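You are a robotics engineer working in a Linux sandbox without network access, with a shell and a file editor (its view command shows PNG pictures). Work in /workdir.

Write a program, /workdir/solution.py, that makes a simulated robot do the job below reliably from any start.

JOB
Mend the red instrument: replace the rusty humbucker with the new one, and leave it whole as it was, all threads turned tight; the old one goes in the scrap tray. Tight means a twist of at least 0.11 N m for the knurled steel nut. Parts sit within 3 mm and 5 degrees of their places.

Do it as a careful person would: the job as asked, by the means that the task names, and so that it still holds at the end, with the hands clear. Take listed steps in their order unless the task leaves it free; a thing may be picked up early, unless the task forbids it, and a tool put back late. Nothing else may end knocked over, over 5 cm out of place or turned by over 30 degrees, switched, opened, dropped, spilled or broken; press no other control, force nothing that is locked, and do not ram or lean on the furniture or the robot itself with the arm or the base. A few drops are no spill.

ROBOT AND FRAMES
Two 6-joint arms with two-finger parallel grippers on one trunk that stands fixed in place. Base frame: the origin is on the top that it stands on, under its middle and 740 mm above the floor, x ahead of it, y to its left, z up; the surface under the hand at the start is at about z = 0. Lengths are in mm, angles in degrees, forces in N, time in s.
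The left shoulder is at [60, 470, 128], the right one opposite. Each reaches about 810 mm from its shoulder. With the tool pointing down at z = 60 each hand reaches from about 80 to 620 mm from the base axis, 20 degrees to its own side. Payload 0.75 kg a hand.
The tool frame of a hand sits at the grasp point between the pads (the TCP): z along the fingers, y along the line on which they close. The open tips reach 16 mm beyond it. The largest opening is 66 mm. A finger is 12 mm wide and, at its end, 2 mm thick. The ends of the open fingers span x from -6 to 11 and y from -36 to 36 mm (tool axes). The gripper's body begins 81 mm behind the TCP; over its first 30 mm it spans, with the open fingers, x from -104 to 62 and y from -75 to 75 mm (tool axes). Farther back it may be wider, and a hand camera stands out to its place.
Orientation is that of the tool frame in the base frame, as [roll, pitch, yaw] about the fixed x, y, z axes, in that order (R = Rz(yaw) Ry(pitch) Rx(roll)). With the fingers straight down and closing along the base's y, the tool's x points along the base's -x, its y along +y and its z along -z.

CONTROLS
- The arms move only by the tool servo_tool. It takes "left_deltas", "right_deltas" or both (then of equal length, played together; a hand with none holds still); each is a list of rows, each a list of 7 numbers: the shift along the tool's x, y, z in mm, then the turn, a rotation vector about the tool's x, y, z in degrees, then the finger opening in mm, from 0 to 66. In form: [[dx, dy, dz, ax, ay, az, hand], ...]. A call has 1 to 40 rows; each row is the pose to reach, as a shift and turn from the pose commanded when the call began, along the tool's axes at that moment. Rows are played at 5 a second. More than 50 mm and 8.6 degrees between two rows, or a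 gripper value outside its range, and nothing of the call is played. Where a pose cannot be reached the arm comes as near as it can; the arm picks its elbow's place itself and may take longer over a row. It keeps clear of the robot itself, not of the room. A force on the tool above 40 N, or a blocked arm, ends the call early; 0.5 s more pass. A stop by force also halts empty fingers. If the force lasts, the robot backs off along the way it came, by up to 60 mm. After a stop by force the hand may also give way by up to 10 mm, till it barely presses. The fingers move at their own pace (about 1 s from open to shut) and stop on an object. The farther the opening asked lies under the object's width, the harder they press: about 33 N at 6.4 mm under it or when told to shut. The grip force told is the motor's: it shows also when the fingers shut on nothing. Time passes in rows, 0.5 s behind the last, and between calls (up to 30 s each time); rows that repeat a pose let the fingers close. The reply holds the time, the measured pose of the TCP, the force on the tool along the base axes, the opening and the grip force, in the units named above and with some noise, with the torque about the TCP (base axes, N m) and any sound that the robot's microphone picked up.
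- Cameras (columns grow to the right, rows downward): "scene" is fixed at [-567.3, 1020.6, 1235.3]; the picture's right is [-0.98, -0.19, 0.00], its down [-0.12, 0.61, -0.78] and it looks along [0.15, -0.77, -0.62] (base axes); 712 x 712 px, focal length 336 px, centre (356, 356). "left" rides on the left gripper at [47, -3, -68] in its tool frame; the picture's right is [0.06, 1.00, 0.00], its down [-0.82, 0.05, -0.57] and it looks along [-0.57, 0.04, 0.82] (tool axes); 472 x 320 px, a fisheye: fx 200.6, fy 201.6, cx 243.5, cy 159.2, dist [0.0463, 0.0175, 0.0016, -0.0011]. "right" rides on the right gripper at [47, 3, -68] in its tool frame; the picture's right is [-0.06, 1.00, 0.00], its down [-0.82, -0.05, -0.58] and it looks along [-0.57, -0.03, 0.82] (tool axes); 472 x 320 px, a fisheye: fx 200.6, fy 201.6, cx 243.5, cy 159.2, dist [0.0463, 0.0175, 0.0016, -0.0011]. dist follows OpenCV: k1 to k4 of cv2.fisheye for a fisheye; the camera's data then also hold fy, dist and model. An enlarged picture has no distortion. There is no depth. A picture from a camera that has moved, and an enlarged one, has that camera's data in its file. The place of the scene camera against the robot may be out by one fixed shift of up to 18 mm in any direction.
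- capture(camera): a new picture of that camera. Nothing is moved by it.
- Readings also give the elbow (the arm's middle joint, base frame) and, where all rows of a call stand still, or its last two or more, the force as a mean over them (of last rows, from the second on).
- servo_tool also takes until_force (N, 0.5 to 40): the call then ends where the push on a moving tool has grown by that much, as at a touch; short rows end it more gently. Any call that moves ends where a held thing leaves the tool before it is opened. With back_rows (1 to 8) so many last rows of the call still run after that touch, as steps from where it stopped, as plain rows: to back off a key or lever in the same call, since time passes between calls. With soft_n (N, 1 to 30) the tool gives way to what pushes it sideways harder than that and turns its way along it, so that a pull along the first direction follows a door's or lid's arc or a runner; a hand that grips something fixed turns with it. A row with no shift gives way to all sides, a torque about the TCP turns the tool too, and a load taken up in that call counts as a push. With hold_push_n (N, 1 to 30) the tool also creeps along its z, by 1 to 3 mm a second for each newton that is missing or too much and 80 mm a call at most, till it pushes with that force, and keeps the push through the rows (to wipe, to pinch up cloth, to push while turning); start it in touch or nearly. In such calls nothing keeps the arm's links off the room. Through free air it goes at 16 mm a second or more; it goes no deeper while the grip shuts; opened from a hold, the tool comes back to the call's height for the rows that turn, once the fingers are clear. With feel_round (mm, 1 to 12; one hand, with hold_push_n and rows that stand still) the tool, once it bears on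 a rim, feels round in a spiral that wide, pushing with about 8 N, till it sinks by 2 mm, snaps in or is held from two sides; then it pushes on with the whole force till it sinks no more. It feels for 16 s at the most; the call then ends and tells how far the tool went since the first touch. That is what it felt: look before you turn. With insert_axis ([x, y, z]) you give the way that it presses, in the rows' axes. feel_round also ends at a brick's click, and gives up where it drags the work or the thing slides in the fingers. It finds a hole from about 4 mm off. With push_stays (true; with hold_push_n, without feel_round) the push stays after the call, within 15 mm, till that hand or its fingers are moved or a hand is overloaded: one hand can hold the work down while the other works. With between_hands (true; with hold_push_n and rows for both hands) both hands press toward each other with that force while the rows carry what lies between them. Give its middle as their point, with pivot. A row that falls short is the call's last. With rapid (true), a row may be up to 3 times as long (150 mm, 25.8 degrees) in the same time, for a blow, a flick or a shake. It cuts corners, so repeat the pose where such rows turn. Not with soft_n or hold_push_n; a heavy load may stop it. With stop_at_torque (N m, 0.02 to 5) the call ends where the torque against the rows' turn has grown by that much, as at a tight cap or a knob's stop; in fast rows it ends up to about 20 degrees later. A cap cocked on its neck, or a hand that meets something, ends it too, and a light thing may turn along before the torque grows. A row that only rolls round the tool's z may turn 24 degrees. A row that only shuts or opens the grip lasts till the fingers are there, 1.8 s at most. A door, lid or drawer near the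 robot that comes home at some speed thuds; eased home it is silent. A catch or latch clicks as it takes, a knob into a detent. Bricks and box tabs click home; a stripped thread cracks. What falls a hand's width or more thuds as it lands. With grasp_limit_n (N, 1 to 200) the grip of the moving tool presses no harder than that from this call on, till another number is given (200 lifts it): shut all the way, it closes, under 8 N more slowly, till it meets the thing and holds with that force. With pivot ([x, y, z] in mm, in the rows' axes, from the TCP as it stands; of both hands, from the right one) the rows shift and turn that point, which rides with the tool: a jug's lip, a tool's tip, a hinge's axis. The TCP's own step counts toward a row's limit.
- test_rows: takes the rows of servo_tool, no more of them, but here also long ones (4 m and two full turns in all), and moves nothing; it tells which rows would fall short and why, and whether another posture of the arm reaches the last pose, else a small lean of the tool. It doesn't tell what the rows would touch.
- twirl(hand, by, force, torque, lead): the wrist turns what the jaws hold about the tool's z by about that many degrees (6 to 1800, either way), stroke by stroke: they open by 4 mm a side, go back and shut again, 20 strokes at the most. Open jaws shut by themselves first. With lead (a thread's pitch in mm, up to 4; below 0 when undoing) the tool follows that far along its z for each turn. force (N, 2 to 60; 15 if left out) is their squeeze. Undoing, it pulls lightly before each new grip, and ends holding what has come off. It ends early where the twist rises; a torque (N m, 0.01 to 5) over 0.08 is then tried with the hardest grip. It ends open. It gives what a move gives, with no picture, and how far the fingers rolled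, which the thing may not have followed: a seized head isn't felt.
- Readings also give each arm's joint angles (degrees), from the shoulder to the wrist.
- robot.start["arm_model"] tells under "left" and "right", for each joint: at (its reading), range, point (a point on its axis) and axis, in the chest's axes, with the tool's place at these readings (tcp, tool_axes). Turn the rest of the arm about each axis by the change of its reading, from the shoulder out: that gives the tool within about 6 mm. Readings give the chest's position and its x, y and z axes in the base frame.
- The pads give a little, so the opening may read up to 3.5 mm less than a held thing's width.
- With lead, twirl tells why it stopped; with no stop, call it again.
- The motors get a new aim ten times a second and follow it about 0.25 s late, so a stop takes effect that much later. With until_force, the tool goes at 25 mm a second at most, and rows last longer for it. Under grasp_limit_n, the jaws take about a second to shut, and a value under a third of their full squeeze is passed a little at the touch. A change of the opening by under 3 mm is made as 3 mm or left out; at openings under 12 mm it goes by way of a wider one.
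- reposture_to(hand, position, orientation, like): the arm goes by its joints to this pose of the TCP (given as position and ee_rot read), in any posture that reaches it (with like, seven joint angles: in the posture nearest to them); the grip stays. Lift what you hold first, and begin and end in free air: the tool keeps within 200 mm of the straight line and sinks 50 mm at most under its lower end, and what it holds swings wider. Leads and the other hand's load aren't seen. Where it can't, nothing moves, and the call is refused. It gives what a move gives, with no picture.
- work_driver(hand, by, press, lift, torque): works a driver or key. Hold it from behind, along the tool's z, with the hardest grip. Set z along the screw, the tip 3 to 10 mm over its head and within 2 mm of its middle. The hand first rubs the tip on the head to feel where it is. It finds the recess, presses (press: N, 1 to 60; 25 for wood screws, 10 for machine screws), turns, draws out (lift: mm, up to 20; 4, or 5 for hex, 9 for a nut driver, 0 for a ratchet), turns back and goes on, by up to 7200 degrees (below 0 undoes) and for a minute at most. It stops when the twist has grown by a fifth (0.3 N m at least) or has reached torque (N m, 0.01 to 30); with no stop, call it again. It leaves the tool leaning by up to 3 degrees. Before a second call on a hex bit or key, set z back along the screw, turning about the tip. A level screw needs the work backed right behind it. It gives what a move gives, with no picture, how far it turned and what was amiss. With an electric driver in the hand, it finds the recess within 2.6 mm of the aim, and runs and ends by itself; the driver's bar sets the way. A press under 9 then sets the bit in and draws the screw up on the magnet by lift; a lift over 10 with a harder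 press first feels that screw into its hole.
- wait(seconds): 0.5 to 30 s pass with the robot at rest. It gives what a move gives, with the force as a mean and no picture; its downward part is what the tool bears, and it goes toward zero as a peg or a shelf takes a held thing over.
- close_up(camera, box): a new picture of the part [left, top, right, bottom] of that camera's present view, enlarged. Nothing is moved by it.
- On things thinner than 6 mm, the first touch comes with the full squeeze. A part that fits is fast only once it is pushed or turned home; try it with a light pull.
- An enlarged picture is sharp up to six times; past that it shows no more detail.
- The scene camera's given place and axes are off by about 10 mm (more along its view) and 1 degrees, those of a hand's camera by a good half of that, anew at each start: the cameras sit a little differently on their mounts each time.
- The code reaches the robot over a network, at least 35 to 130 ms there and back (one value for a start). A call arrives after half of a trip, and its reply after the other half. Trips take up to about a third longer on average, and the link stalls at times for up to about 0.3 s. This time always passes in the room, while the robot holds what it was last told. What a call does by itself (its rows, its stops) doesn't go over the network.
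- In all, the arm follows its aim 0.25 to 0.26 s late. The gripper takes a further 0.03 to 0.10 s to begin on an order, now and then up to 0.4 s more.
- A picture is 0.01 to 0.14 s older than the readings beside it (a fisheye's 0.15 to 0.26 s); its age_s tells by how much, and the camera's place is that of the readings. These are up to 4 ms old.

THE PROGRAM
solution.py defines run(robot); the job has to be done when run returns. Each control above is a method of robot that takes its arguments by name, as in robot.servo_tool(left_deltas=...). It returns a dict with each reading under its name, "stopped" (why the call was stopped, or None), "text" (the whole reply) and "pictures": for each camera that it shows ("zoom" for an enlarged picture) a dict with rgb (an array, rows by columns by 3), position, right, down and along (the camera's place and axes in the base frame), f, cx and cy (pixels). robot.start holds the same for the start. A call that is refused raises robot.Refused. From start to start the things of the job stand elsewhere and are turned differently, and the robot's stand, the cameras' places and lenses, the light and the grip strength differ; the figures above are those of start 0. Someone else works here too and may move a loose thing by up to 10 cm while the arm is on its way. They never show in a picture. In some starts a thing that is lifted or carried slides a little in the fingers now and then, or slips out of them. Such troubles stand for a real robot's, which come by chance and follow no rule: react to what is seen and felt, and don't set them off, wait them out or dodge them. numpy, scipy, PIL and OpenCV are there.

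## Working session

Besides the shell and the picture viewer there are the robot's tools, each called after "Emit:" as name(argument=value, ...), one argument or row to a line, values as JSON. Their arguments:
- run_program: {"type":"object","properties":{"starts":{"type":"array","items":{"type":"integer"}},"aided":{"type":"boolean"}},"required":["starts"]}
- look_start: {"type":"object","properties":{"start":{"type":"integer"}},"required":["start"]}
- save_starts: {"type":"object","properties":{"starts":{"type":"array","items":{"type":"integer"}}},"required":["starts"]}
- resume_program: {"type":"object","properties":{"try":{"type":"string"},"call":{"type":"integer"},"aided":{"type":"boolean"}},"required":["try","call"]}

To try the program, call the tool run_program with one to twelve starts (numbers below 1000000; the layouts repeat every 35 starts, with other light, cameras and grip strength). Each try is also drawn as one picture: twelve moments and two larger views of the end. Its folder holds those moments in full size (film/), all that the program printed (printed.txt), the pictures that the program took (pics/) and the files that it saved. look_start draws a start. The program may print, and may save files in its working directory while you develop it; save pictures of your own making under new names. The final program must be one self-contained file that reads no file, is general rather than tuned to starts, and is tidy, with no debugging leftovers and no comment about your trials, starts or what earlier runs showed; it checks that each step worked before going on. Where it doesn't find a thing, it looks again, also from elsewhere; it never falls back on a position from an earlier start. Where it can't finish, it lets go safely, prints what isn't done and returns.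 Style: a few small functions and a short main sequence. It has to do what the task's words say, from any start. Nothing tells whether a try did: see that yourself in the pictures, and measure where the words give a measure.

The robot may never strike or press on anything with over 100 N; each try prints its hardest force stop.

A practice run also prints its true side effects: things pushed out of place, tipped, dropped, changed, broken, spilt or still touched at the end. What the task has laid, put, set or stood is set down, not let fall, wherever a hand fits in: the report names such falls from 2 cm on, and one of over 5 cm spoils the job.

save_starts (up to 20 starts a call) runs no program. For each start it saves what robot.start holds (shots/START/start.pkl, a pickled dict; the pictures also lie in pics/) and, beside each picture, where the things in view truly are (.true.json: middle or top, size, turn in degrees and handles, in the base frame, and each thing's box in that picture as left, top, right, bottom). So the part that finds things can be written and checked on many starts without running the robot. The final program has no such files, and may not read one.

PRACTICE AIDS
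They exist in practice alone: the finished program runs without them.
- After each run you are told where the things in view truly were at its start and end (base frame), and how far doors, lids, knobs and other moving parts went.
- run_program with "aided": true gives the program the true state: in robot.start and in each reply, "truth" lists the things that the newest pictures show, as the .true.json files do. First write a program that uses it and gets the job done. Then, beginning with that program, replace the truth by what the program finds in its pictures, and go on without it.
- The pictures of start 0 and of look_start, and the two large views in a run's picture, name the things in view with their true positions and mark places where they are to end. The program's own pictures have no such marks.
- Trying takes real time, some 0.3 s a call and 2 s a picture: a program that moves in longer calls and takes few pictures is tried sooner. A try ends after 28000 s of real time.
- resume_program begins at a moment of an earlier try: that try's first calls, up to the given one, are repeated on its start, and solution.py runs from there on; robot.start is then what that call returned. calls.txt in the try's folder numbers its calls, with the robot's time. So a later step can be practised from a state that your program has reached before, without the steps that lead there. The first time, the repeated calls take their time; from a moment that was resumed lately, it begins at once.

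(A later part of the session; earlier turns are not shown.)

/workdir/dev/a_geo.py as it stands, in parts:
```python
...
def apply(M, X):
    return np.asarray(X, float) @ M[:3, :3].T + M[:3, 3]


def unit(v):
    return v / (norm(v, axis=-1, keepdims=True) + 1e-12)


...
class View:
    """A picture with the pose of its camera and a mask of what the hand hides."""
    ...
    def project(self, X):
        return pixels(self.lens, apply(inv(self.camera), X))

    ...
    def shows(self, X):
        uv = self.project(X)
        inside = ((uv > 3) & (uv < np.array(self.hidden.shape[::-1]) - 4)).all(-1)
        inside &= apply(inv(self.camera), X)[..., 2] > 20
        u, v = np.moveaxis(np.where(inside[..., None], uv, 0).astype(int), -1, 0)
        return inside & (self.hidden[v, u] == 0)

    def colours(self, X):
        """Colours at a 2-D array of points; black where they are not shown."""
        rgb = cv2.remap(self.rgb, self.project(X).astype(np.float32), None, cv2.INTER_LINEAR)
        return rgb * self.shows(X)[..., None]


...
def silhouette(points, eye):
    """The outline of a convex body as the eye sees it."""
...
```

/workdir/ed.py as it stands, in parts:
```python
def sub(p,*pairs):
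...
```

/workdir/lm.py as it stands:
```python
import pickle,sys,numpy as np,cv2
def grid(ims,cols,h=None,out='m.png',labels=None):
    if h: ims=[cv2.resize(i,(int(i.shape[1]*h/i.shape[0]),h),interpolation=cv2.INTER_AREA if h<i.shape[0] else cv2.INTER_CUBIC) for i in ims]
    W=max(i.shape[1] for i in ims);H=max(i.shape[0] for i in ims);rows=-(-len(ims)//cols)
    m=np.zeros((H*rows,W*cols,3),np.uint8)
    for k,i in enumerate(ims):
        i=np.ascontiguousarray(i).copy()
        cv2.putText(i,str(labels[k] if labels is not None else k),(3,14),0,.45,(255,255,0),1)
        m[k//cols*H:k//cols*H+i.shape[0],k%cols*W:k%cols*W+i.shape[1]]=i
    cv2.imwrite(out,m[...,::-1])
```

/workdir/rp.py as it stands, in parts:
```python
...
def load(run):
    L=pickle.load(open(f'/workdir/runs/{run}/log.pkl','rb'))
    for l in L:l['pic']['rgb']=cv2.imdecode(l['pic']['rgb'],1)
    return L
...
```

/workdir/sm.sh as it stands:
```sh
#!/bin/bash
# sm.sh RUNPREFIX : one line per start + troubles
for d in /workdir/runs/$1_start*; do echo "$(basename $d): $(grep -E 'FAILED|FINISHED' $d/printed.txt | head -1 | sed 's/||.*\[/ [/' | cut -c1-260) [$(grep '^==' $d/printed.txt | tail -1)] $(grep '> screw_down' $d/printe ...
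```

```bash
cd /workdir; ./sm.sh 050; cat q11.py q14.py q15.py bf.py rp.py mock.py
```

```text
050_start12: FAILED tnew the new humbucker lies out of the right hand's reach  ['run', 'carry_out', 't_new', 'handle', 'pick_up', 'g', 'choose_grasp'] [== tnew call 315]  0 snaps 
 pull0 DROPPED knob at [248. 179. 78.] c 87
 pull0 found [253.9 179.1 -4.9 -0.7 17.2] mid [251. 180. 4.] true [([247, 177, 9], -90, 0, [0, 18])]
 pull0  knob is not where it was
 pull0 found [248. 180.8 1.3 -5.9 1. ] mid [248. 181. 10.] true [([247, 177, 9], -90, 0, [0, 18])]
 pull0  knob is not where it was
 pull0 found [192.3 270.5 -7.3 -14.6 24.7] mid [191. 267. 1.] true [([191, 256, 9], -57, 0, [0, 18])]
 pull0 found [268. 179.4 -6.2 2.8 19.8] mid [265. 178. 2.] true [([260, 177, 9], 18, 0, [0, 18])]
 pull0 found [232.6 183.9 -6.4 -9.1 21.3] mid [230. 183. 2.] true [([224, 181, 9], 159, 0, [0, 18])]
 pull1 DROPPED knob at [199. 186. 141.] c 280
 pull1 found [222. 134.6 0. -4.2 2.3] mid [222. 134. 9.] true [([220, 130, 9], -88, 0, [0, 18])]
 tnew DROPPED new humbucker at [ 322. -121. 133.] c 336
 tnew found [413.6 -30.5 50. 7.5 42.9] mid [422. -33. 60.] true [([282, -210, 64], -84, 0, [50, 77])]
 tnew  right hand cannot reach [449. -60. 134.]
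 tnew found [ 485.8 -64.8 107.2 -269.5 91. ] mid [486. -52. 107.] true [([282, -210, 64], -84, 0, [50, 77])]
 tnew  new humbucker is not where it was
 tnew found [503.8 -60.4 96.6 -89.6 87.4] mid [504. -73. 97.] true [([282, -210, 64], -84, 0, [50, 77])]
 tnew  new humbucker is not where it was
 tnew found [ 443.8 -36.1 78.6 -255.6 45.2] mid [444. -27. 88.] true [([282, -210, 64], -84, 0, [50, 77])]
 tnew  new humbucker is not where it was
 tnew found [370.2 -36.7 78.5 -9. 109.1] mid [370. -49. 74.] true [([282, -210, 64], -84, 0, [50, 77])]
 tnew  right hand cannot reach [381. -69. 134.]
 tnew found [ 360.1 -82.3 65.1 -201.5 83.6] mid [360. -69. 67.] true [([282, -210, 64], -84, 0, [50, 77])]
 tnew  new humbucker is not where it was
 tnew found [ 340.4 -119.9 102.5 -269.4 79.6] mid [ 340. -133. 105.] true [([282, -210, 64], -84, 0, [50, 77])]
 tnew  new humbucker is not where it was
 tnew found [ 365.1 -166.8 52.2 -179.9 168.6] mid [ 365. -164. 39.] true [([282, -210, 64], -84, 0, [50, 77])]
050_start21: FAILED tnew2 the new humbucker lies out of the right hand's reach  ['run', 'carry_out', 't_new', 'handle', 'pick_up', 'g', 'choose_grasp'] [== tnew2 call 365]  0 snaps 
 pull0 DROPPED knob at [248. 150. 137.] c 107
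 pull0 found [189.6 131.6 8.2 2.1 89. ] mid [198. 132. 8.] true [([204, 131, 10], 89, 89, [-3, 23])]
 pull0  knob is not where it was set down
 pull0 found [200.3 236.2 2.8 89.1 2.4] mid [200. 236. 12.] true [([205, 232, 9], 128, 0, [0, 18])]
 pull1 DROPPED knob at [286. 182. 140.] c 211
 pull1 found [278.1 110.2 61.5 -34.2 78.1] mid [281. 102. 63.] true [([288, 99, 62], -131, 79, [47, 76])]
 tnew DROPPED new humbucker at [ 270. -288. 138.] c 319
 tnew found [ 257.2 -340.8 -3.7 -224.3 1. ] mid [ 257. -341. 9.] true [([257, -345, 14], -135, 0, [0, 27])]
 tnew2 DROPPED new humbucker at [ 302. -177. 133.] c 384
 tnew2 found [ 335.5 -164.1 30.9 0.8 64. ] mid [ 347. -165. 37.] true [([263, -391, 19], -98, 90, [0, 38])]
 tnew2  new humbucker is not where it was
 tnew2 found [ 372.5 -146.3 28.8 54.4 92.2] mid [ 373. -159. 28.] true [([263, -391, 19], -98, 90, [0, 38])]
050_start22: FAILED pull1 the knob lies out of the left hand's reach  ['run', 'carry_out', 'pull_knob', 'take_off', 'handle', 'pick_up', 'g', 'choose_grasp'] [== pull1 call 131]  0 snaps 
 pull0 DROPPED knob at [283. 71. 133.] c 98
 pull0 found [281.2 71.8 64.2 -0.9 0.6] mid [281. 72. 73.] true [([277, 65, 72], -85, 0, [63, 81])]
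 pull1 DROPPED knob at [258. 64. 135.] c 157
 pull1 found [291.6 -17.5 43.3 -11.9 2.5] mid [292. -17. 52.] true [([285, -9, 62], 155, 180, [53, 71])]
050_start24: FAILED pull0 the knob lies out of the left hand's reach  ['run', 'carry_out', 'pull_knob', 'take_off', 'handle', 'pick_up', 'g', 'choose_grasp'] [== pull0 call 71]  0 snaps 
 pull0 DROPPED knob at [247. 177. 137.] c 96
 pull0 found [241.4 122.7 -7.8 -11.9 18.2] mid [239. 124. 1.] true [([235, 128, 9], 143, 180, [0, 18])]
050_start25: FINISHED [== undo0 call 371]  0 snaps 
 pull0 DROPPED knob at [280. 59. 109.] c 98
 pull0 found [279.8 59.9 65.4 -8.1 3.9] mid [279. 60. 74.] true [([277, 65, 72], -101, 0, [63, 81])]
 tnew DROPPED new humbucker at [ 294. -263. 139.] c 200
 tnew found [ 273.8 -339.2 1. -239.3 0.4] mid [ 274. -339. 14.] true [([279, -334, 14], -148, 0, [0, 27])]
 tnew2 DROPPED new humbucker at [ 274. -210. 135.] c 261
 tnew2 found [ 241.7 -269.3 47. -269.8 71.8] mid [ 241. -282. 51.] true [([235, -291, 14], -93, 0, [0, 27])]
 tnew2  new humbucker is not where it was
 tnew2 found [ 231.5 -294. 0.4 -3.7 0.5] mid [ 232. -294. 13.] true [([235, -291, 14], -93, 0, [0, 27])]
050_start30: FAILED tnew2 the new humbucker got away again and again  ['run', 'carry_out', 't_new', 'handle'] [== tnew2 call 459]  0 snaps 
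 pull0 DROPPED knob at [245. 184. 115.] c 117
 pull0 found [250.6 222.6 -4.5 -8.8 18.6] mid [249. 220. 4.] true [([246, 210, 9], 89, 180, [0, 18])]
 pull0  knob is not where it was
 pull0 found [245.2 218. 17.9 60.9 177.8] mid [245. 218. 9.] true [([246, 210, 9], 89, 180, [0, 18])]
 pull0  left hand met something on its way
 pull0 found [ 248.8 201.3 22.3 -181.2 174.1] mid [249. 201. 13.] true [([246, 209, 9], 90, 180, [0, 18])]
 pull0 > see_held False
 pull1 DROPPED knob at [232. 136. 140.] c 336
 pull1 found [244.9 172.8 9.9 1.5 2.4] mid [245. 173. 19.] true [([243, 181, 9], 178, 0, [0, 18])]
 tnew DROPPED new humbucker at [ 212. -301. 92.] c 417
 tnew found [ 212.6 -303.5 0.8 -77.3 0.5] mid [ 213. -303. 14.] true [([203, -308, 14], 12, 0, [0, 27])]
 tnew2 DROPPED new humbucker at [ 333. -172. 134.] c 477
 tnew2 found [ 375. -161.3 58.1 -178.6 176.9] mid [ 374. -161. 45.] true [([271, -361, 14], 9, 0, [0, 27])]
 tnew2  fingers missed the new humbucker
 tnew2 found [ 368.5 -168.9 48.6 -88.3 90. ] mid [ 368. -156. 49.] true [([271, -361, 14], 9, 0, [0, 27])]
 tnew2  fingers missed the new humbucker
 tnew2 found [ 368.6 -152.3 43.5 -165.8 74.1] mid [ 369. -165. 47.] true [([271, -361, 14], 9, 0, [0, 27])]
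 tnew2  new humbucker is not where it was
 tnew2 found [ 368.8 -161.2 58. 1.1 175.9] mid [ 369. -160. 45.] true [([271, -361, 14], 9, 0, [0, 27])]
      2  tnew2  right hand met something on its way
 tnew2 found [ 359. -160.9 68.5 3.9 99.2] mid [ 372. -160. 66.] true [([271, -361, 14], 9, 0, [0, 27])]
 tnew2  new humbucker is not where it was
 tnew2 found [ 359.1 -150.5 83.8 -171.5 22.4] mid [ 364. -151. 96.] true [([271, -361, 14], 9, 0, [0, 27])]
 tnew2  new humbucker is not where it was
 tnew2 found [ 373.6 -147.8 84.5 0.4 89.4] mid [ 361. -148. 85.] true [([271, -361, 14], 9, 0, [0, 27])]
 tnew2  new humbucker is not where it was
050_start32: FAILED tnew the new humbucker lies out of the right hand's reach  ['run', 'carry_out', 't_new', 'handle', 'pick_up', 'g', 'choose_grasp'] [== tnew call 212]  0 snaps 
 pull0 DROPPED knob at [244. 178. 79.] c 114
 pull0 found [248.7 178.3 -2.4 3.4 13.9] mid [247. 179. 6.] true [([247, 178, 9], -93, 0, [0, 18])]
 pull1 DROPPED knob at [269. 18. 119.] c 173
 pull1 found [268.6 16.4 65.2 4.9 2.6] mid [268. 16. 74.] true [([270, 15, 72], -100, 0, [63, 81])]
 tnew DROPPED new humbucker at [333. -61. 131.] c 232
 tnew found [358.4 -56.7 39.1 45.6 88. ] mid [358. -70. 40.] true [([277, -139, 64], -94, 0, [50, 77])]
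050_start34: FAILED tnew the new humbucker got away again and again  ['run', 'carry_out', 't_new', 'handle'] [== tnew call 184]  0 snaps 
 pull0 DROPPED knob at [271. 64. 111.] c 81
 pull0 found [270.8 64.5 65.2 8.4 2.4] mid [270. 64. 74.] true [([277, 65, 72], -96, 0, [63, 81])]
 pull1 DROPPED knob at [272. 68. 136.] c 141
 pull1 found [265.4 14.5 62.7 -0.1 1.3] mid [265. 14. 72.] true [([270, 15, 72], -89, 0, [63, 81])]
 tnew  new humbucker is not where it was
 tnew found [ 170.1 -269.2 1. 36. 0.3] mid [ 170. -269. 14.] true [([167, -268, 14], 124, 0, [0, 27])]
 tnew DROPPED new humbucker at [ 291. -106. 134.] c 220
 tnew found [ 358. -109.5 69.2 1.2 177.2] mid [ 357. -110. 56.] true [([231, -184, 64], 112, 0, [50, 77])]
 tnew  right hand met something on its way
 tnew found [ 368.8 -107.5 58.4 -178.9 178.6] mid [ 369. -107. 45.] true [([231, -184, 64], 112, 0, [50, 77])]
 tnew  fingers missed the new humbucker
 tnew found [ 363.2 -107.6 58.3 1. 176.7] mid [ 364. -108. 45.] true [([231, -184, 64], 112, 0, [50, 77])]
 tnew  fingers missed the new humbucker
 tnew found [356.1 -56.2 49.5 -0.6 72.5] mid [356. -44. 53.] true [([231, -184, 64], 112, 0, [50, 77])]
 tnew  fingers missed the new humbucker
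 tnew found [342.6 -34.6 121.2 1.4 101.1] mid [330. -35. 119.] true [([231, -184, 64], 112, 0, [50, 77])]
 tnew  new humbucker is not where it was
 tnew found [346.8 -17.9 48. 89.2 37.4] mid [347. -10. 58.] true [([231, -184, 64], 112, 0, [50, 77])]
 tnew  new humbucker is not where it was
 tnew found [ 349.2 -33.7 106. -268.9 87.5] mid [349. -21. 107.] true [([231, -184, 64], 112, 0, [50, 77])]
 tnew  new humbucker is not where it was
 tnew found [385.5 -19.4 67.5 -1.3 36.3] mid [393. -19. 78.] true [([231, -184, 64], 112, 0, [50, 77])]
 tnew  new humbucker is not where it was
exec(open('/workdir/rp.py').read().split("if __name__")[0])
from lm import grid
L=load('049_start12')
gs={g[1][0].id:g for n in ('closed_model','open_model') for g in groups(L,n)};ims=[]
for i in [k for k in sorted(gs) if k>=56][:8]:
    f,vs=gs[i];G=f['M0']
    for v in vs:v.camera=((G@inv(f['M'])) if f['share']>.68 else np.eye(4))@v.camera
    body=covered([apply(G,BODY)]);height=body*BODY_TOP+0.7*17.7
    rgb=top_view(vs,height);im=rgb.astype(np.uint8)
    lens=pickle.load(open('shots/12/start.pkl','rb'))['pictures']['left']
    allowed=ramp(norm(GRID-(198,186),axis=-1),400,120)*View(lens,vs[0].log['pose']@vs[0].log['eye']).shows(relief(height))
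    od=(oddness(rgb,13)*255*(allowed>0)).astype(np.uint8)
    im=cv2.resize(im[50:200,320:470],None,fx=3,fy=3);od=cv2.cvtColor(cv2.resize(od[50:200,320:470],None,fx=3,fy=3),cv2.COLOR_GRAY2RGB)
    for k,M in enumerate(likely_places(rgb,KNOB,allowed,12)):
        cv2.putText(od,str(k),tuple(map(int,(cells(M[:2,3])-(320,50))*3)),0,.6,(0,255,0),2)
    ims+=[im,od]
grid(ims,4,300)
exec(open('/workdir/rp.py').read().split("if __name__")[0])
from multiprocessing import Pool
import sys
if len(sys.argv)>1: exec(sys.argv[1])
L=load('049_start12')
def view(i):
    l=L[i];v=View(l['pic'],l['fits'][0]['camera'] if l['fits'] else l['camera'])
    if l['fits']: v.hidden=np.unpackbits(l['fits'][0]['hidden'])[:v.hidden.size].reshape(v.hidden.shape)
    return v
def job(a):
    i,c,tilt=a;v=view(i);rng=np.random.default_rng(i)
    part=replace(KNOB,pose=np.eye(4));M0=shift(*(c[:2]+rng.normal(0,2.5,2)),0)@spin(z=rng.uniform(0,360))
    dist=norm(c-v.camera[:3,3]);R=[]
    for M in postures(part,M0,0):
        m=part.fit(v,M,(8,8,8,10,10,10),12+24*v.lens['f']/dist);seen=m.pose
        true=(0,0,1) if tilt<5 else (1,.04,0)
        R.append((m.evidence,seen[:3,2]@true>.9 and norm((apply(seen,part.middle)-c)[:2])<9,seen[:3,2].round(1),m.share))
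    good=max([r for r in R if r[1]],key=lambda r:r[0],default=(0,0,0,0));bad=max([r for r in R if not r[1]],key=lambda r:r[0])
    return i,tilt,round(v.lens['f']/dist,1),unit(v.camera[:3,3]-c).round(1),round(good[0],2),round(bad[0],2),bad[2],round(good[3],2),sum(r[1] for r in R)
J=[]
for i in range(34,330):
    if not L[i]['fits'] or L[i]['fits'][0]['name']!='knob_model':continue
    v=view(i);T=L[i]['truth'];T=T['things'] if isinstance(T,dict) else T
    for t in T:
        if t['name']=='dome knob' and t['foot_top_z'][0]<2:
            c=np.array(t['centre'],float)+(1,2,0);uv=v.project(c)
            if (abs(uv-236)<130).all() and v.shows(c[None]).all(): J.append((i,c,t['tilt']))
R=Pool(2).map(job,J[::max(1,len(J)//40)])
if len(sys.argv)<2:
    for r in R:print(*r)
S=[r for r in R if r[1]];U=[r for r in R if not r[1]];print("lying true",np.percentile([r[4] for r in S],[0,10,50]).round(2).tolist(),"false",np.percentile([r[5] for r in S],[50,90,100]).round(2).tolist(),"margin",np.percentile([r[4]-r[5] for r in S],[0,10,50]).round(2).tolist(),"upright",[(float(r[4]),float(r[5])) for r in U])
print(np.mean([r[4]>r[5] for r in R]))
exec(open('/workdir/mock.py').read())
import time
for P in (KNOB,NUT,NEW,COVER):
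    print(P.name,'depth',TIP - apply(inv(P.grasp), P.hull)[:, 2].min(), 'old', P.top - P.grasp[2, 3] + TIP)
for P,tilts in ((KNOB,[(0,90,0),(90,0,0),(0,-90,0),(0,180,0)]),(NUT,[(0,90,0)]),(NEW,[(90,0,0),(-90,0,0),(180,0,0),(0,25,0),(25,0,0),(0,90,0)])):
    for t in tilts:
        p=replace(P);p.pose=p.laid(spin(*t),np.array([250,0,0.]));t0=time.time();W=grasps(p,0)
        for c,lying,goal in W[:2]:
            g=inv(lying)@goal;R=righted(p,g)
            print(P.name,t,len(W),f'{time.time()-t0:.1f}s cost {c:.1f} lean',lean_of(goal),'head',round(wrap(heading(goal))),'span',p.span(g),'righted',rotvec(R),'lean',lean_of(R@g),'low',apply(R@g,hand_shape(p.span(g)+11))[:,2].min().round(1))
"""bf.py RUN ids : the best logged fit of each picture, enlarged"""
import sys
exec(open('/workdir/rp.py').read().split("if __name__")[0])
from lm import grid
L=load(sys.argv[1]);ims=[];lab=[]
for i in map(int,sys.argv[2:]):
    l=L[i];f=max(l['fits'],key=lambda f:f['share']);v=View(l['pic'],f['camera'])
    uv=v.project(np.concatenate(f['edges']));r=int(min(235,np.ptp(uv,axis=0).max()*.5+25))
    u0=((uv.min(0)+uv.max(0))/2-r).astype(int).clip(0,472-2*r);k=330/(2*r)
    im=cv2.resize(l['pic']['rgb'][u0[1]:u0[1]+2*r,u0[0]:u0[0]+2*r],(330,330),interpolation=cv2.INTER_CUBIC)
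    for a in (uv-u0+.5)*k-.5: cv2.circle(im,tuple((a*16).round().astype(int)),16,(0,255,0),-1,cv2.LINE_AA,4)
    ims.append(im);lab.append(f"{i} {f['share']:.2f} t{np.degrees(np.arccos(f['M'][2,2])):.0f}")
    print(i,round(f['share'],2),f['M'][:3,3],f['M'][:3,2],'cam',f['camera'][:3,3])
grid(ims,4,330,labels=lab)
"""replay logged fits with the present models: rp.py RUN NAME"""
import sys
exec(open('/workdir/mock.py').read())
np.set_printoptions(precision=2)
def load(run):
    L=pickle.load(open(f'/workdir/runs/{run}/log.pkl','rb'))
    for l in L:l['pic']['rgb']=cv2.imdecode(l['pic']['rgb'],1)
    return L
def groups(L,name):
    G={}
    for i,l in enumerate(L):
        for f in l['fits']:
            if f['name']==name:
                v=View(l['pic'],f['camera']);v.hidden=np.unpackbits(f['hidden'])[:v.hidden.size].reshape(v.hidden.shape);v.gap=l['gap'];v.id=i;v.log=l
                G.setdefault((f['M0'].tobytes(),f['M'].tobytes(),f['reach']),(f,[]))[1].append(v)
    return list(G.values())
def dd(M,f):
    d=M@inv(f['M0']);return np.r_[apply(d,f['pivot'])-f['pivot'],rotvec(d)]
def resid(views,model,M,k):
    """median signed offset in mm-ish px of the k-th edge group"""
    J,pl,w=measure(views,lambda e,v:[model(e,v)[k]],M,M[:3,3],3)
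    ok=w[:,0]>.2
    if ok.sum()<4:return (0,np.nan)
    return int(ok.sum()),round(float(np.median(pl[ok,0]/norm(J[ok,:2],axis=1))),2)
if __name__=='__main__':
    L=load(sys.argv[1]);model=globals()[sys.argv[2]]
    for f,vs in groups(L,sys.argv[2]):
        M,sh=fit(vs,model,f['M0'],f['pivot'],f['sigma'],f['reach'])
        print([v.id for v in vs],vs[0].log['pose'][:3,3].round(),f"{f['share']:.2f}",dd(f['M'],f),f'| {sh:.2f}',dd(M,f)-dd(f['M'],f),*[resid(vs,model,M,int(k)) for k in sys.argv[3:]])
import pickle,types
src=''.join(open(f'/workdir/dev/{n}.py').read() for n in ('a_geo','b_hand','c_model','d_find','e_job'))
exec(src)
np.set_printoptions(precision=1,suppress=True,linewidth=200)
def mock(n):
    s=pickle.load(open(f'/workdir/shots/{n}/start.pkl','rb'))
    return types.SimpleNamespace(start=s)
```

```bash
cd /workdir; ls runs | sed 's/_start.*//' | sort | uniq -c | tail -12 | tr '\n' ' '; echo; for d in runs/04[2-9]_start*; do awk -v D=$(basename $d) '/^== /{t=$2} /slipped|left the tool/{print D,t,substr($0,1,170)}' $d/printed.txt; done | head -60
```

```text
      1 039       2 040       2 041       2 042       6 043       6 044       1 045       6 046       8 047       1 048      12 049       8 050 
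043_start27 scrap Trying again: the rusty humbucker slipped out of the fingers
043_start31 pull1 Trying again: the knob slipped out of the fingers
044_start27 lift Trying again: the scratch plate slipped out of the fingers
046_start8 lift Trying again: the scratch plate slipped out of the fingers
047_start26 new Trying again: the new humbucker slipped out of the fingers
047_start26 new Trying again: the new humbucker slipped out of the fingers
049_start12 pull1 Trying again: the knob slipped out of the fingers
049_start12 pull1 Trying again: the knob slipped out of the fingers
049_start29 scrap Trying again: the rusty humbucker slipped out of the fingers
```

```bash
cd /workdir; for r in 043_start27 043_start31 044_start27 046_start8 047_start26 049_start12 049_start29; do echo "#### $r"; grep -v ' fit \|^$' runs/$r/printed.txt | grep -B3 'slipped' | cut -c1-200; done; ls runs/049_start12; grep -i 'slip\|slid' runs/049_start12/calls.txt | head
```

```text
#### 043_start27
  r grip at [372.1  -8.4  68.7] j6 53.9 F [2.2, 3.1, -0.3] Tz 0.01 gap 37.6 c382 
  r take [372.1  -8.4  98.7] miss [0.2 0.6 5.1] [ 0.4 -0.4  0. ] gap 37.6 c383 
 > see_held True [ 1.16 -0.21 -0.59  0.39  0.25 -0.03]
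Trying again: the rusty humbucker slipped out of the fingers
#### 043_start31
  l reach [269.  -36.9  82.1] miss [-0.1 -0.2 -2.9] [ 0.  0. -0.] gap 34.0 c128 
  l reach [269.1 -36.8  82.1] miss [ 0.1  0.1 -0.1] [ 0. -0. -0.] gap 34.0 c129 
  l grip at [268.8 -37.1  82.1] j6 64.6 F [-3.0, 4.2, 0.2] Tz 0.01 gap 20.1 c130 
Trying again: the knob slipped out of the fingers
#### 044_start27
  l feel [436.1   4.6  70.8] miss [-2.  -0.5 -0.9] [ 0.1  0.3 -0.1] gap 27.1 c358 
  l reach [436.1   4.6  70.8] miss [ 0.5  0.2 -0.1] [-0.  -0.1 -0.1] gap 27.1 c359 
  l grip at [437.    5.4  71. ] j6 -55.9 F [1.3, -0.7, 1.1] Tz -0.07 gap 11.2 c360 
Trying again: the scratch plate slipped out of the fingers
#### 046_start8
  l feel [425.2  -5.3  70.4] miss [-0.   0.3 -0.2] [ 0.   0.1 -0.2] gap 27.0 c380 
  l grip at [426.4  -5.2  71. ] j6 -57.4 F [-2.8, 1.4, -0.7] Tz 0.09 gap 11.0 c381 
  l take [426.4  -5.2 101. ] miss [ 0.2 -0.6  5.8] [-0.5 -0.2  0.2] gap 11.0 c382 
Trying again: the scratch plate slipped out of the fingers
#### 047_start26
  r travel [ 131.2 -155.2   41. ] miss [ 0.4 -2.  -0.1] [-0.1 -0.  -0.1] gap 48.6 c527 
  r feel [ 126.6 -152.3   23.1] miss [ 0.1 -0.6 -0.1] [ 0.1 -0.1 -0.3] gap 48.6 c529 
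  r grip at [ 126.2 -151.9   22.7] j6 -141.0 F [1.1, 1.6, 0.8] Tz -0.07 gap 37.4 c530 
Trying again: the new humbucker slipped out of the fingers
--
  r grip at [ 224.6 -344.6   31.2] j6 -43.0 F [-1.0, -0.8, 0.7] Tz 0.05 gap 37.4 c612 
  r take [ 224.6 -344.6   61.2] miss [ 0.4  0.2 -0.4] [-0.1  0.1 -0.2] gap 37.4 c613 
 > see_held True [-0.71  0.3   0.18 -0.81 -0.13 -0.62]
Trying again: the new humbucker slipped out of the fingers
#### 049_start12
  l take [271.7  18.3 112.2] miss [ 0.1 -0.2  3.3] [-0.3 -0.2 -0. ] gap 19.9 c116 heard: pop
 > see_held True [ 0.08  0.12  0.49 -0.1   0.27  0.02]
  l rise [271.6  18.7 136. ] miss [0.3 0.  5. ] [-0.6 -0.4  0.1] gap 17.7 c118 
Trying again: the knob slipped out of the fingers
--
 > see_held True [-0.28  0.07 -0.52  0.08  0.27  0.04]
  l rise [255.3  61.7 136. ] miss [0.1 0.1 0.5] [-0.4 -0.2  0. ] gap 19.7 c147 
  l travel [197.6 185.9 136. ] miss [-0.3 -0.7 -2.7] [ 0.3  0.3 -0.2] gap 19.7 c148 
Trying again: the knob slipped out of the fingers
#### 049_start29
  r grip at [368.5  -9.3  67.8] j6 -59.4 F [4.4, 8.2, 0.7] Tz 0.02 gap 37.5 c401 
  r take [368.5  -9.3  97.8] miss [0.5 0.4 3.9] [ 0.5 -0.4 -0. ] gap 37.5 c402 
 > see_held True [-0.5  -0.09 -0.    0.15 -0.19 -0.12]
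Trying again: the rusty humbucker slipped out of the fingers
calls.txt
check.pkl
film
film.png
log.pkl
moves.pkl
pics
printed.txt
solution.py
```

```bash
cd /workdir; cat > q16.py <<'E'
"""crops of pictures that show a thing (by truth): q16.py RUN NAME mintilt [n]"""
exec(open('/workdir/rp.py').read().split("if __name__")[0])
from lm import grid
def things(l):
    T=l['truth'] or [];return T['things'] if isinstance(T,dict) else T
ims=[];lab=[]
for run,name,tl,n in zip(*[iter(sys.argv[1:])]*4):
    L=load(run);R=[]
    for i,l in enumerate(L):
        v=View(l['pic'],l['camera'])
        for t in things(l):
            if t['name']==name.replace('_',' ') and t.get('tilt',0)>=float(tl):
                c=np.array(t['centre'],float);uv=v.project(c);k=v.lens['f']/norm(c-v.camera[:3,3])
                if (abs(uv-236)<190).all() and v.shows(c[None]).all(): R.append((k,i,uv,t))
    R.sort(key=lambda r:-r[0]);seen=[];m=0
    for k,i,uv,t in R:
        cam=L[i]['camera'][:3,3]
        if any(norm(cam-s)<30 for s in seen):continue
        seen.append(cam);r=int(min(235,k*max(t['size'])*.8+10));u0=(uv-r).astype(int).clip(0,472-2*r)
        ims.append(cv2.resize(L[i]['pic']['rgb'][u0[1]:u0[1]+2*r,u0[0]:u0[0]+2*r],(300,300),interpolation=cv2.INTER_CUBIC));lab.append(f"{run[-7:]} {i} t{t['tilt']} k{k:.1f}");m+=1
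        if m>=int(n):break
grid(ims,4,300,labels=lab)
E
python3 - <<'E'
exec(open('/workdir/rp.py').read().split("if __name__")[0])
L=load('050_start21');T=L[-1]['truth'];T=T['things'] if isinstance(T,dict) else T
print(T[0]); print([t['name'] for t in T])
E
rm -f m.png; python3 q16.py 050_start21 new_humbucker 60 4 049_start29 rusty_humbucker 60 4
```

```text
{'name': 'new humbucker', 'centre': [263.0, -391.0, 19.0], 'size': [38.0, 86.0, 27.0], 'yaw': -98.0, 'tilt': 90, 'foot_top_z': [0.0, 38.0]}
['new humbucker', 'scratch plate', 'knurled steel nut', 'knurled steel nut', 'dome knob', 'dome knob', 'rusty humbucker', 'scrap tray', 'bass tuner', 'bass tuner', 'leaflet', 'bass neck', 'bass tuner', 'scrap tray']
```

View /workdir/m.png

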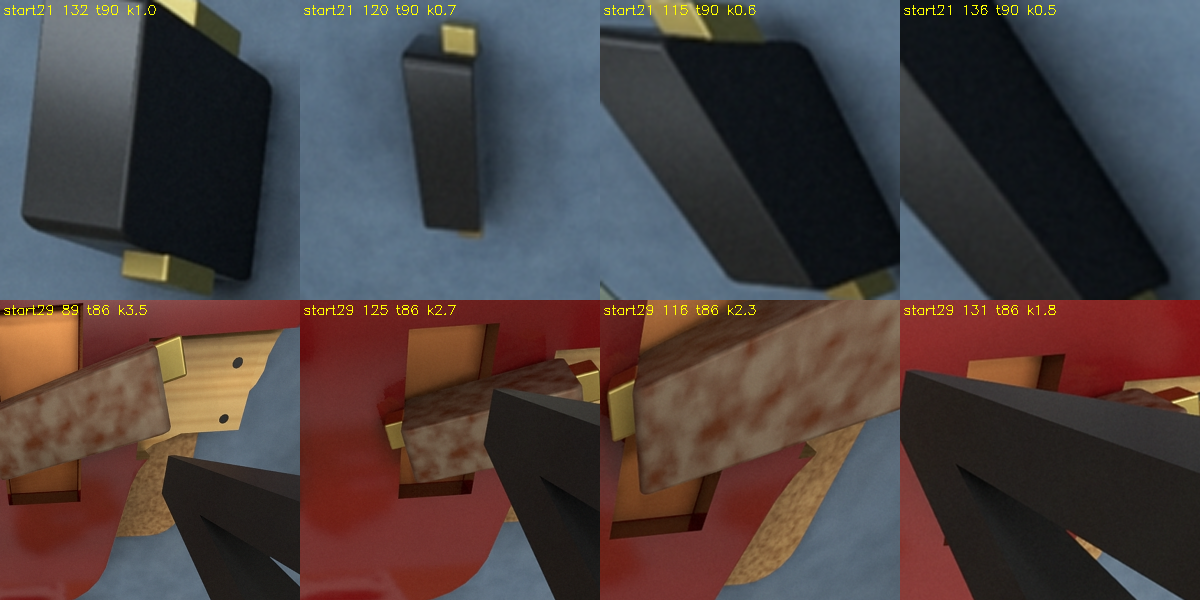

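```bash
cd /workdir; cat ed.py; cp -r dev dev_050
python3 - <<'E'
from ed import sub
sub('a_geo',(('def silhouette(points, eye):','def lathed'),'''def silhouette(points, eye, spacing=1.1):
    """The outline of a convex body as the eye sees it."""
    rays = points - eye
    ahead = unit(rays.mean(0))
    right = unit(np.cross(ahead, (0.1, 0.2, 1)))
    flat = rays @ np.c_[right, np.cross(right, ahead)] * norm(rays.mean(0)) / (rays @ ahead)[:, None]
    ring = cv2.convexHull(flat.astype(np.float32), returnPoints=False)[:, 0]
    ring = np.r_[ring, ring[0]]
    run = np.cumsum(norm(np.diff(flat[ring], axis=0, prepend=flat[ring[:1]]), axis=1))
    steps = np.interp(np.arange(spacing / 2, run[-1], spacing), run, range(len(ring)))
    a, b = points[ring[steps.astype(int)]], points[ring[steps.astype(int) + 1]]
    return a + (b - a) * (steps % 1)[:, None], unit(b - a)


'''))
E
grep -n 'def lathed' -B3 dev/a_geo.py
python3 - <<'E'
exec(open('/workdir/rp.py').read().split("if __name__")[0])
# colours inside the humbuckers
import glob
def things(l):
    T=l['truth'] or [];return T['things'] if isinstance(T,dict) else T
for run in ['049_start29','050_start21','050_start12','050_start30','050_start34','050_start25','050_start32','049_start12']:
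    L=load(run)
    for nm,mod in(('new','new_model'),('rusty','rusty_model')):
        C=[]
        for l in L:
            for f in l['fits']:
                if f['name']==mod and f['share']>.85 and f['M'][2,2]>.95:
                    v=View(l['pic'],f['camera']);eye=apply(inv(f['M']),v.camera[:3,3])
                    for face,P in dict(top=[(x,y,26) for x in range(-30,31,6) for y in(-16,0,16)],side=[(x,19*np.sign(eye[1]),z) for x in range(-30,31,6) for z in(17,22)]).items():
                        if face=='side' and abs(eye[1])<45:continue
                        c=v.colours(apply(f['M'],P)[None])[0];C+=[(face,*k) for k in c if k.any()]
        for face in('top','side'):
            c=np.array([k[1:] for k in C if k[0]==face])
            if len(c):print(run,nm,face,len(c),'max',np.percentile(c.max(1),[5,50,95]),'r/g',np.percentile((c[:,0]+1)/(c[:,1]+1),[5,50,95]),'g/b',np.percentile((c[:,1]+1)/(c[:,2]+1),[5,50,95]))
L=load('049_start29');im=L[89]['pic']['rgb'].astype(float)
E
```

```text
def sub(p,*pairs):
    p='/workdir/dev/'+p+'.py';s=open(p).read()
    for a,b in pairs:
        if isinstance(a,tuple):
            i=s.index(a[0]);j=s.index(a[1],i);s=s[:i]+b+s[j:]
        else:
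            assert a in s,a
            s=s.replace(a,b)
    open(p,'w').write(s)
281-    return a + (b - a) * (steps % 1)[:, None], unit(b - a)
282-
283-
284:def lathed(profile, n=48):
049_start29 new top 297 max [ 76.56 100.78 117.19] r/g [0.97 0.98 1.  ] g/b [0.99 1.   1.01]
049_start29 new side 198 max [ 75.98  82.19 108.55] r/g [0.84 0.86 0.88] g/b [0.86 0.88 0.89]
049_start29 rusty top 99 max [ 58.22  81.5  115.67] r/g [1.18 1.3  1.58] g/b [1.22 1.33 1.51]
050_start21 new top 1980 max [29.24 48.53 84.15] r/g [0.93 0.95 0.98] g/b [0.95 0.98 1.02]
050_start21 new side 704 max [51.23 57.01 73.02] r/g [0.79 0.83 0.87] g/b [0.84 0.86 0.89]
050_start12 new top 575 max [ 29.74  77.61 106.5 ] r/g [1.01 1.02 1.09] g/b [1.02 1.04 1.1 ]
050_start12 new side 304 max [38.   44.   47.76] r/g [0.85 0.87 0.89] g/b [0.87 0.89 0.91]
050_start30 new top 1980 max [ 38.42  83.69 126.32] r/g [0.96 0.98 1.01] g/b [0.92 0.93 0.97]
050_start30 new side 352 max [67.9  72.61 86.  ] r/g [0.86 0.89 0.92] g/b [0.82 0.85 0.89]
050_start34 new top 1286 max [ 37.82 100.94 132.45] r/g [0.96 0.97 1.  ] g/b [0.98 0.99 1.02]
050_start34 new side 724 max [50.23 57.59 94.37] r/g [0.83 0.85 0.87] g/b [0.86 0.88 0.9 ]
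050_start25 new top 2937 max [23.42 46.97 90.44] r/g [0.94 0.96 1.05] g/b [0.95 0.97 1.04]
050_start25 new side 1166 max [39.53 44.44 58.88] r/g [0.79 0.83 0.9 ] g/b [0.82 0.85 0.9 ]
050_start32 new top 693 max [ 35.6  107.91 130.11] r/g [0.98 0.99 1.05] g/b [1.   1.01 1.06]
049_start12 new top 246 max [ 61.44  88.   108.32] r/g [1.01 1.02 1.03] g/b [1.03 1.04 1.05]
049_start12 new side 152 max [43.07 46.   48.52] r/g [0.84 0.87 0.88] g/b [0.86 0.89 0.91]
```

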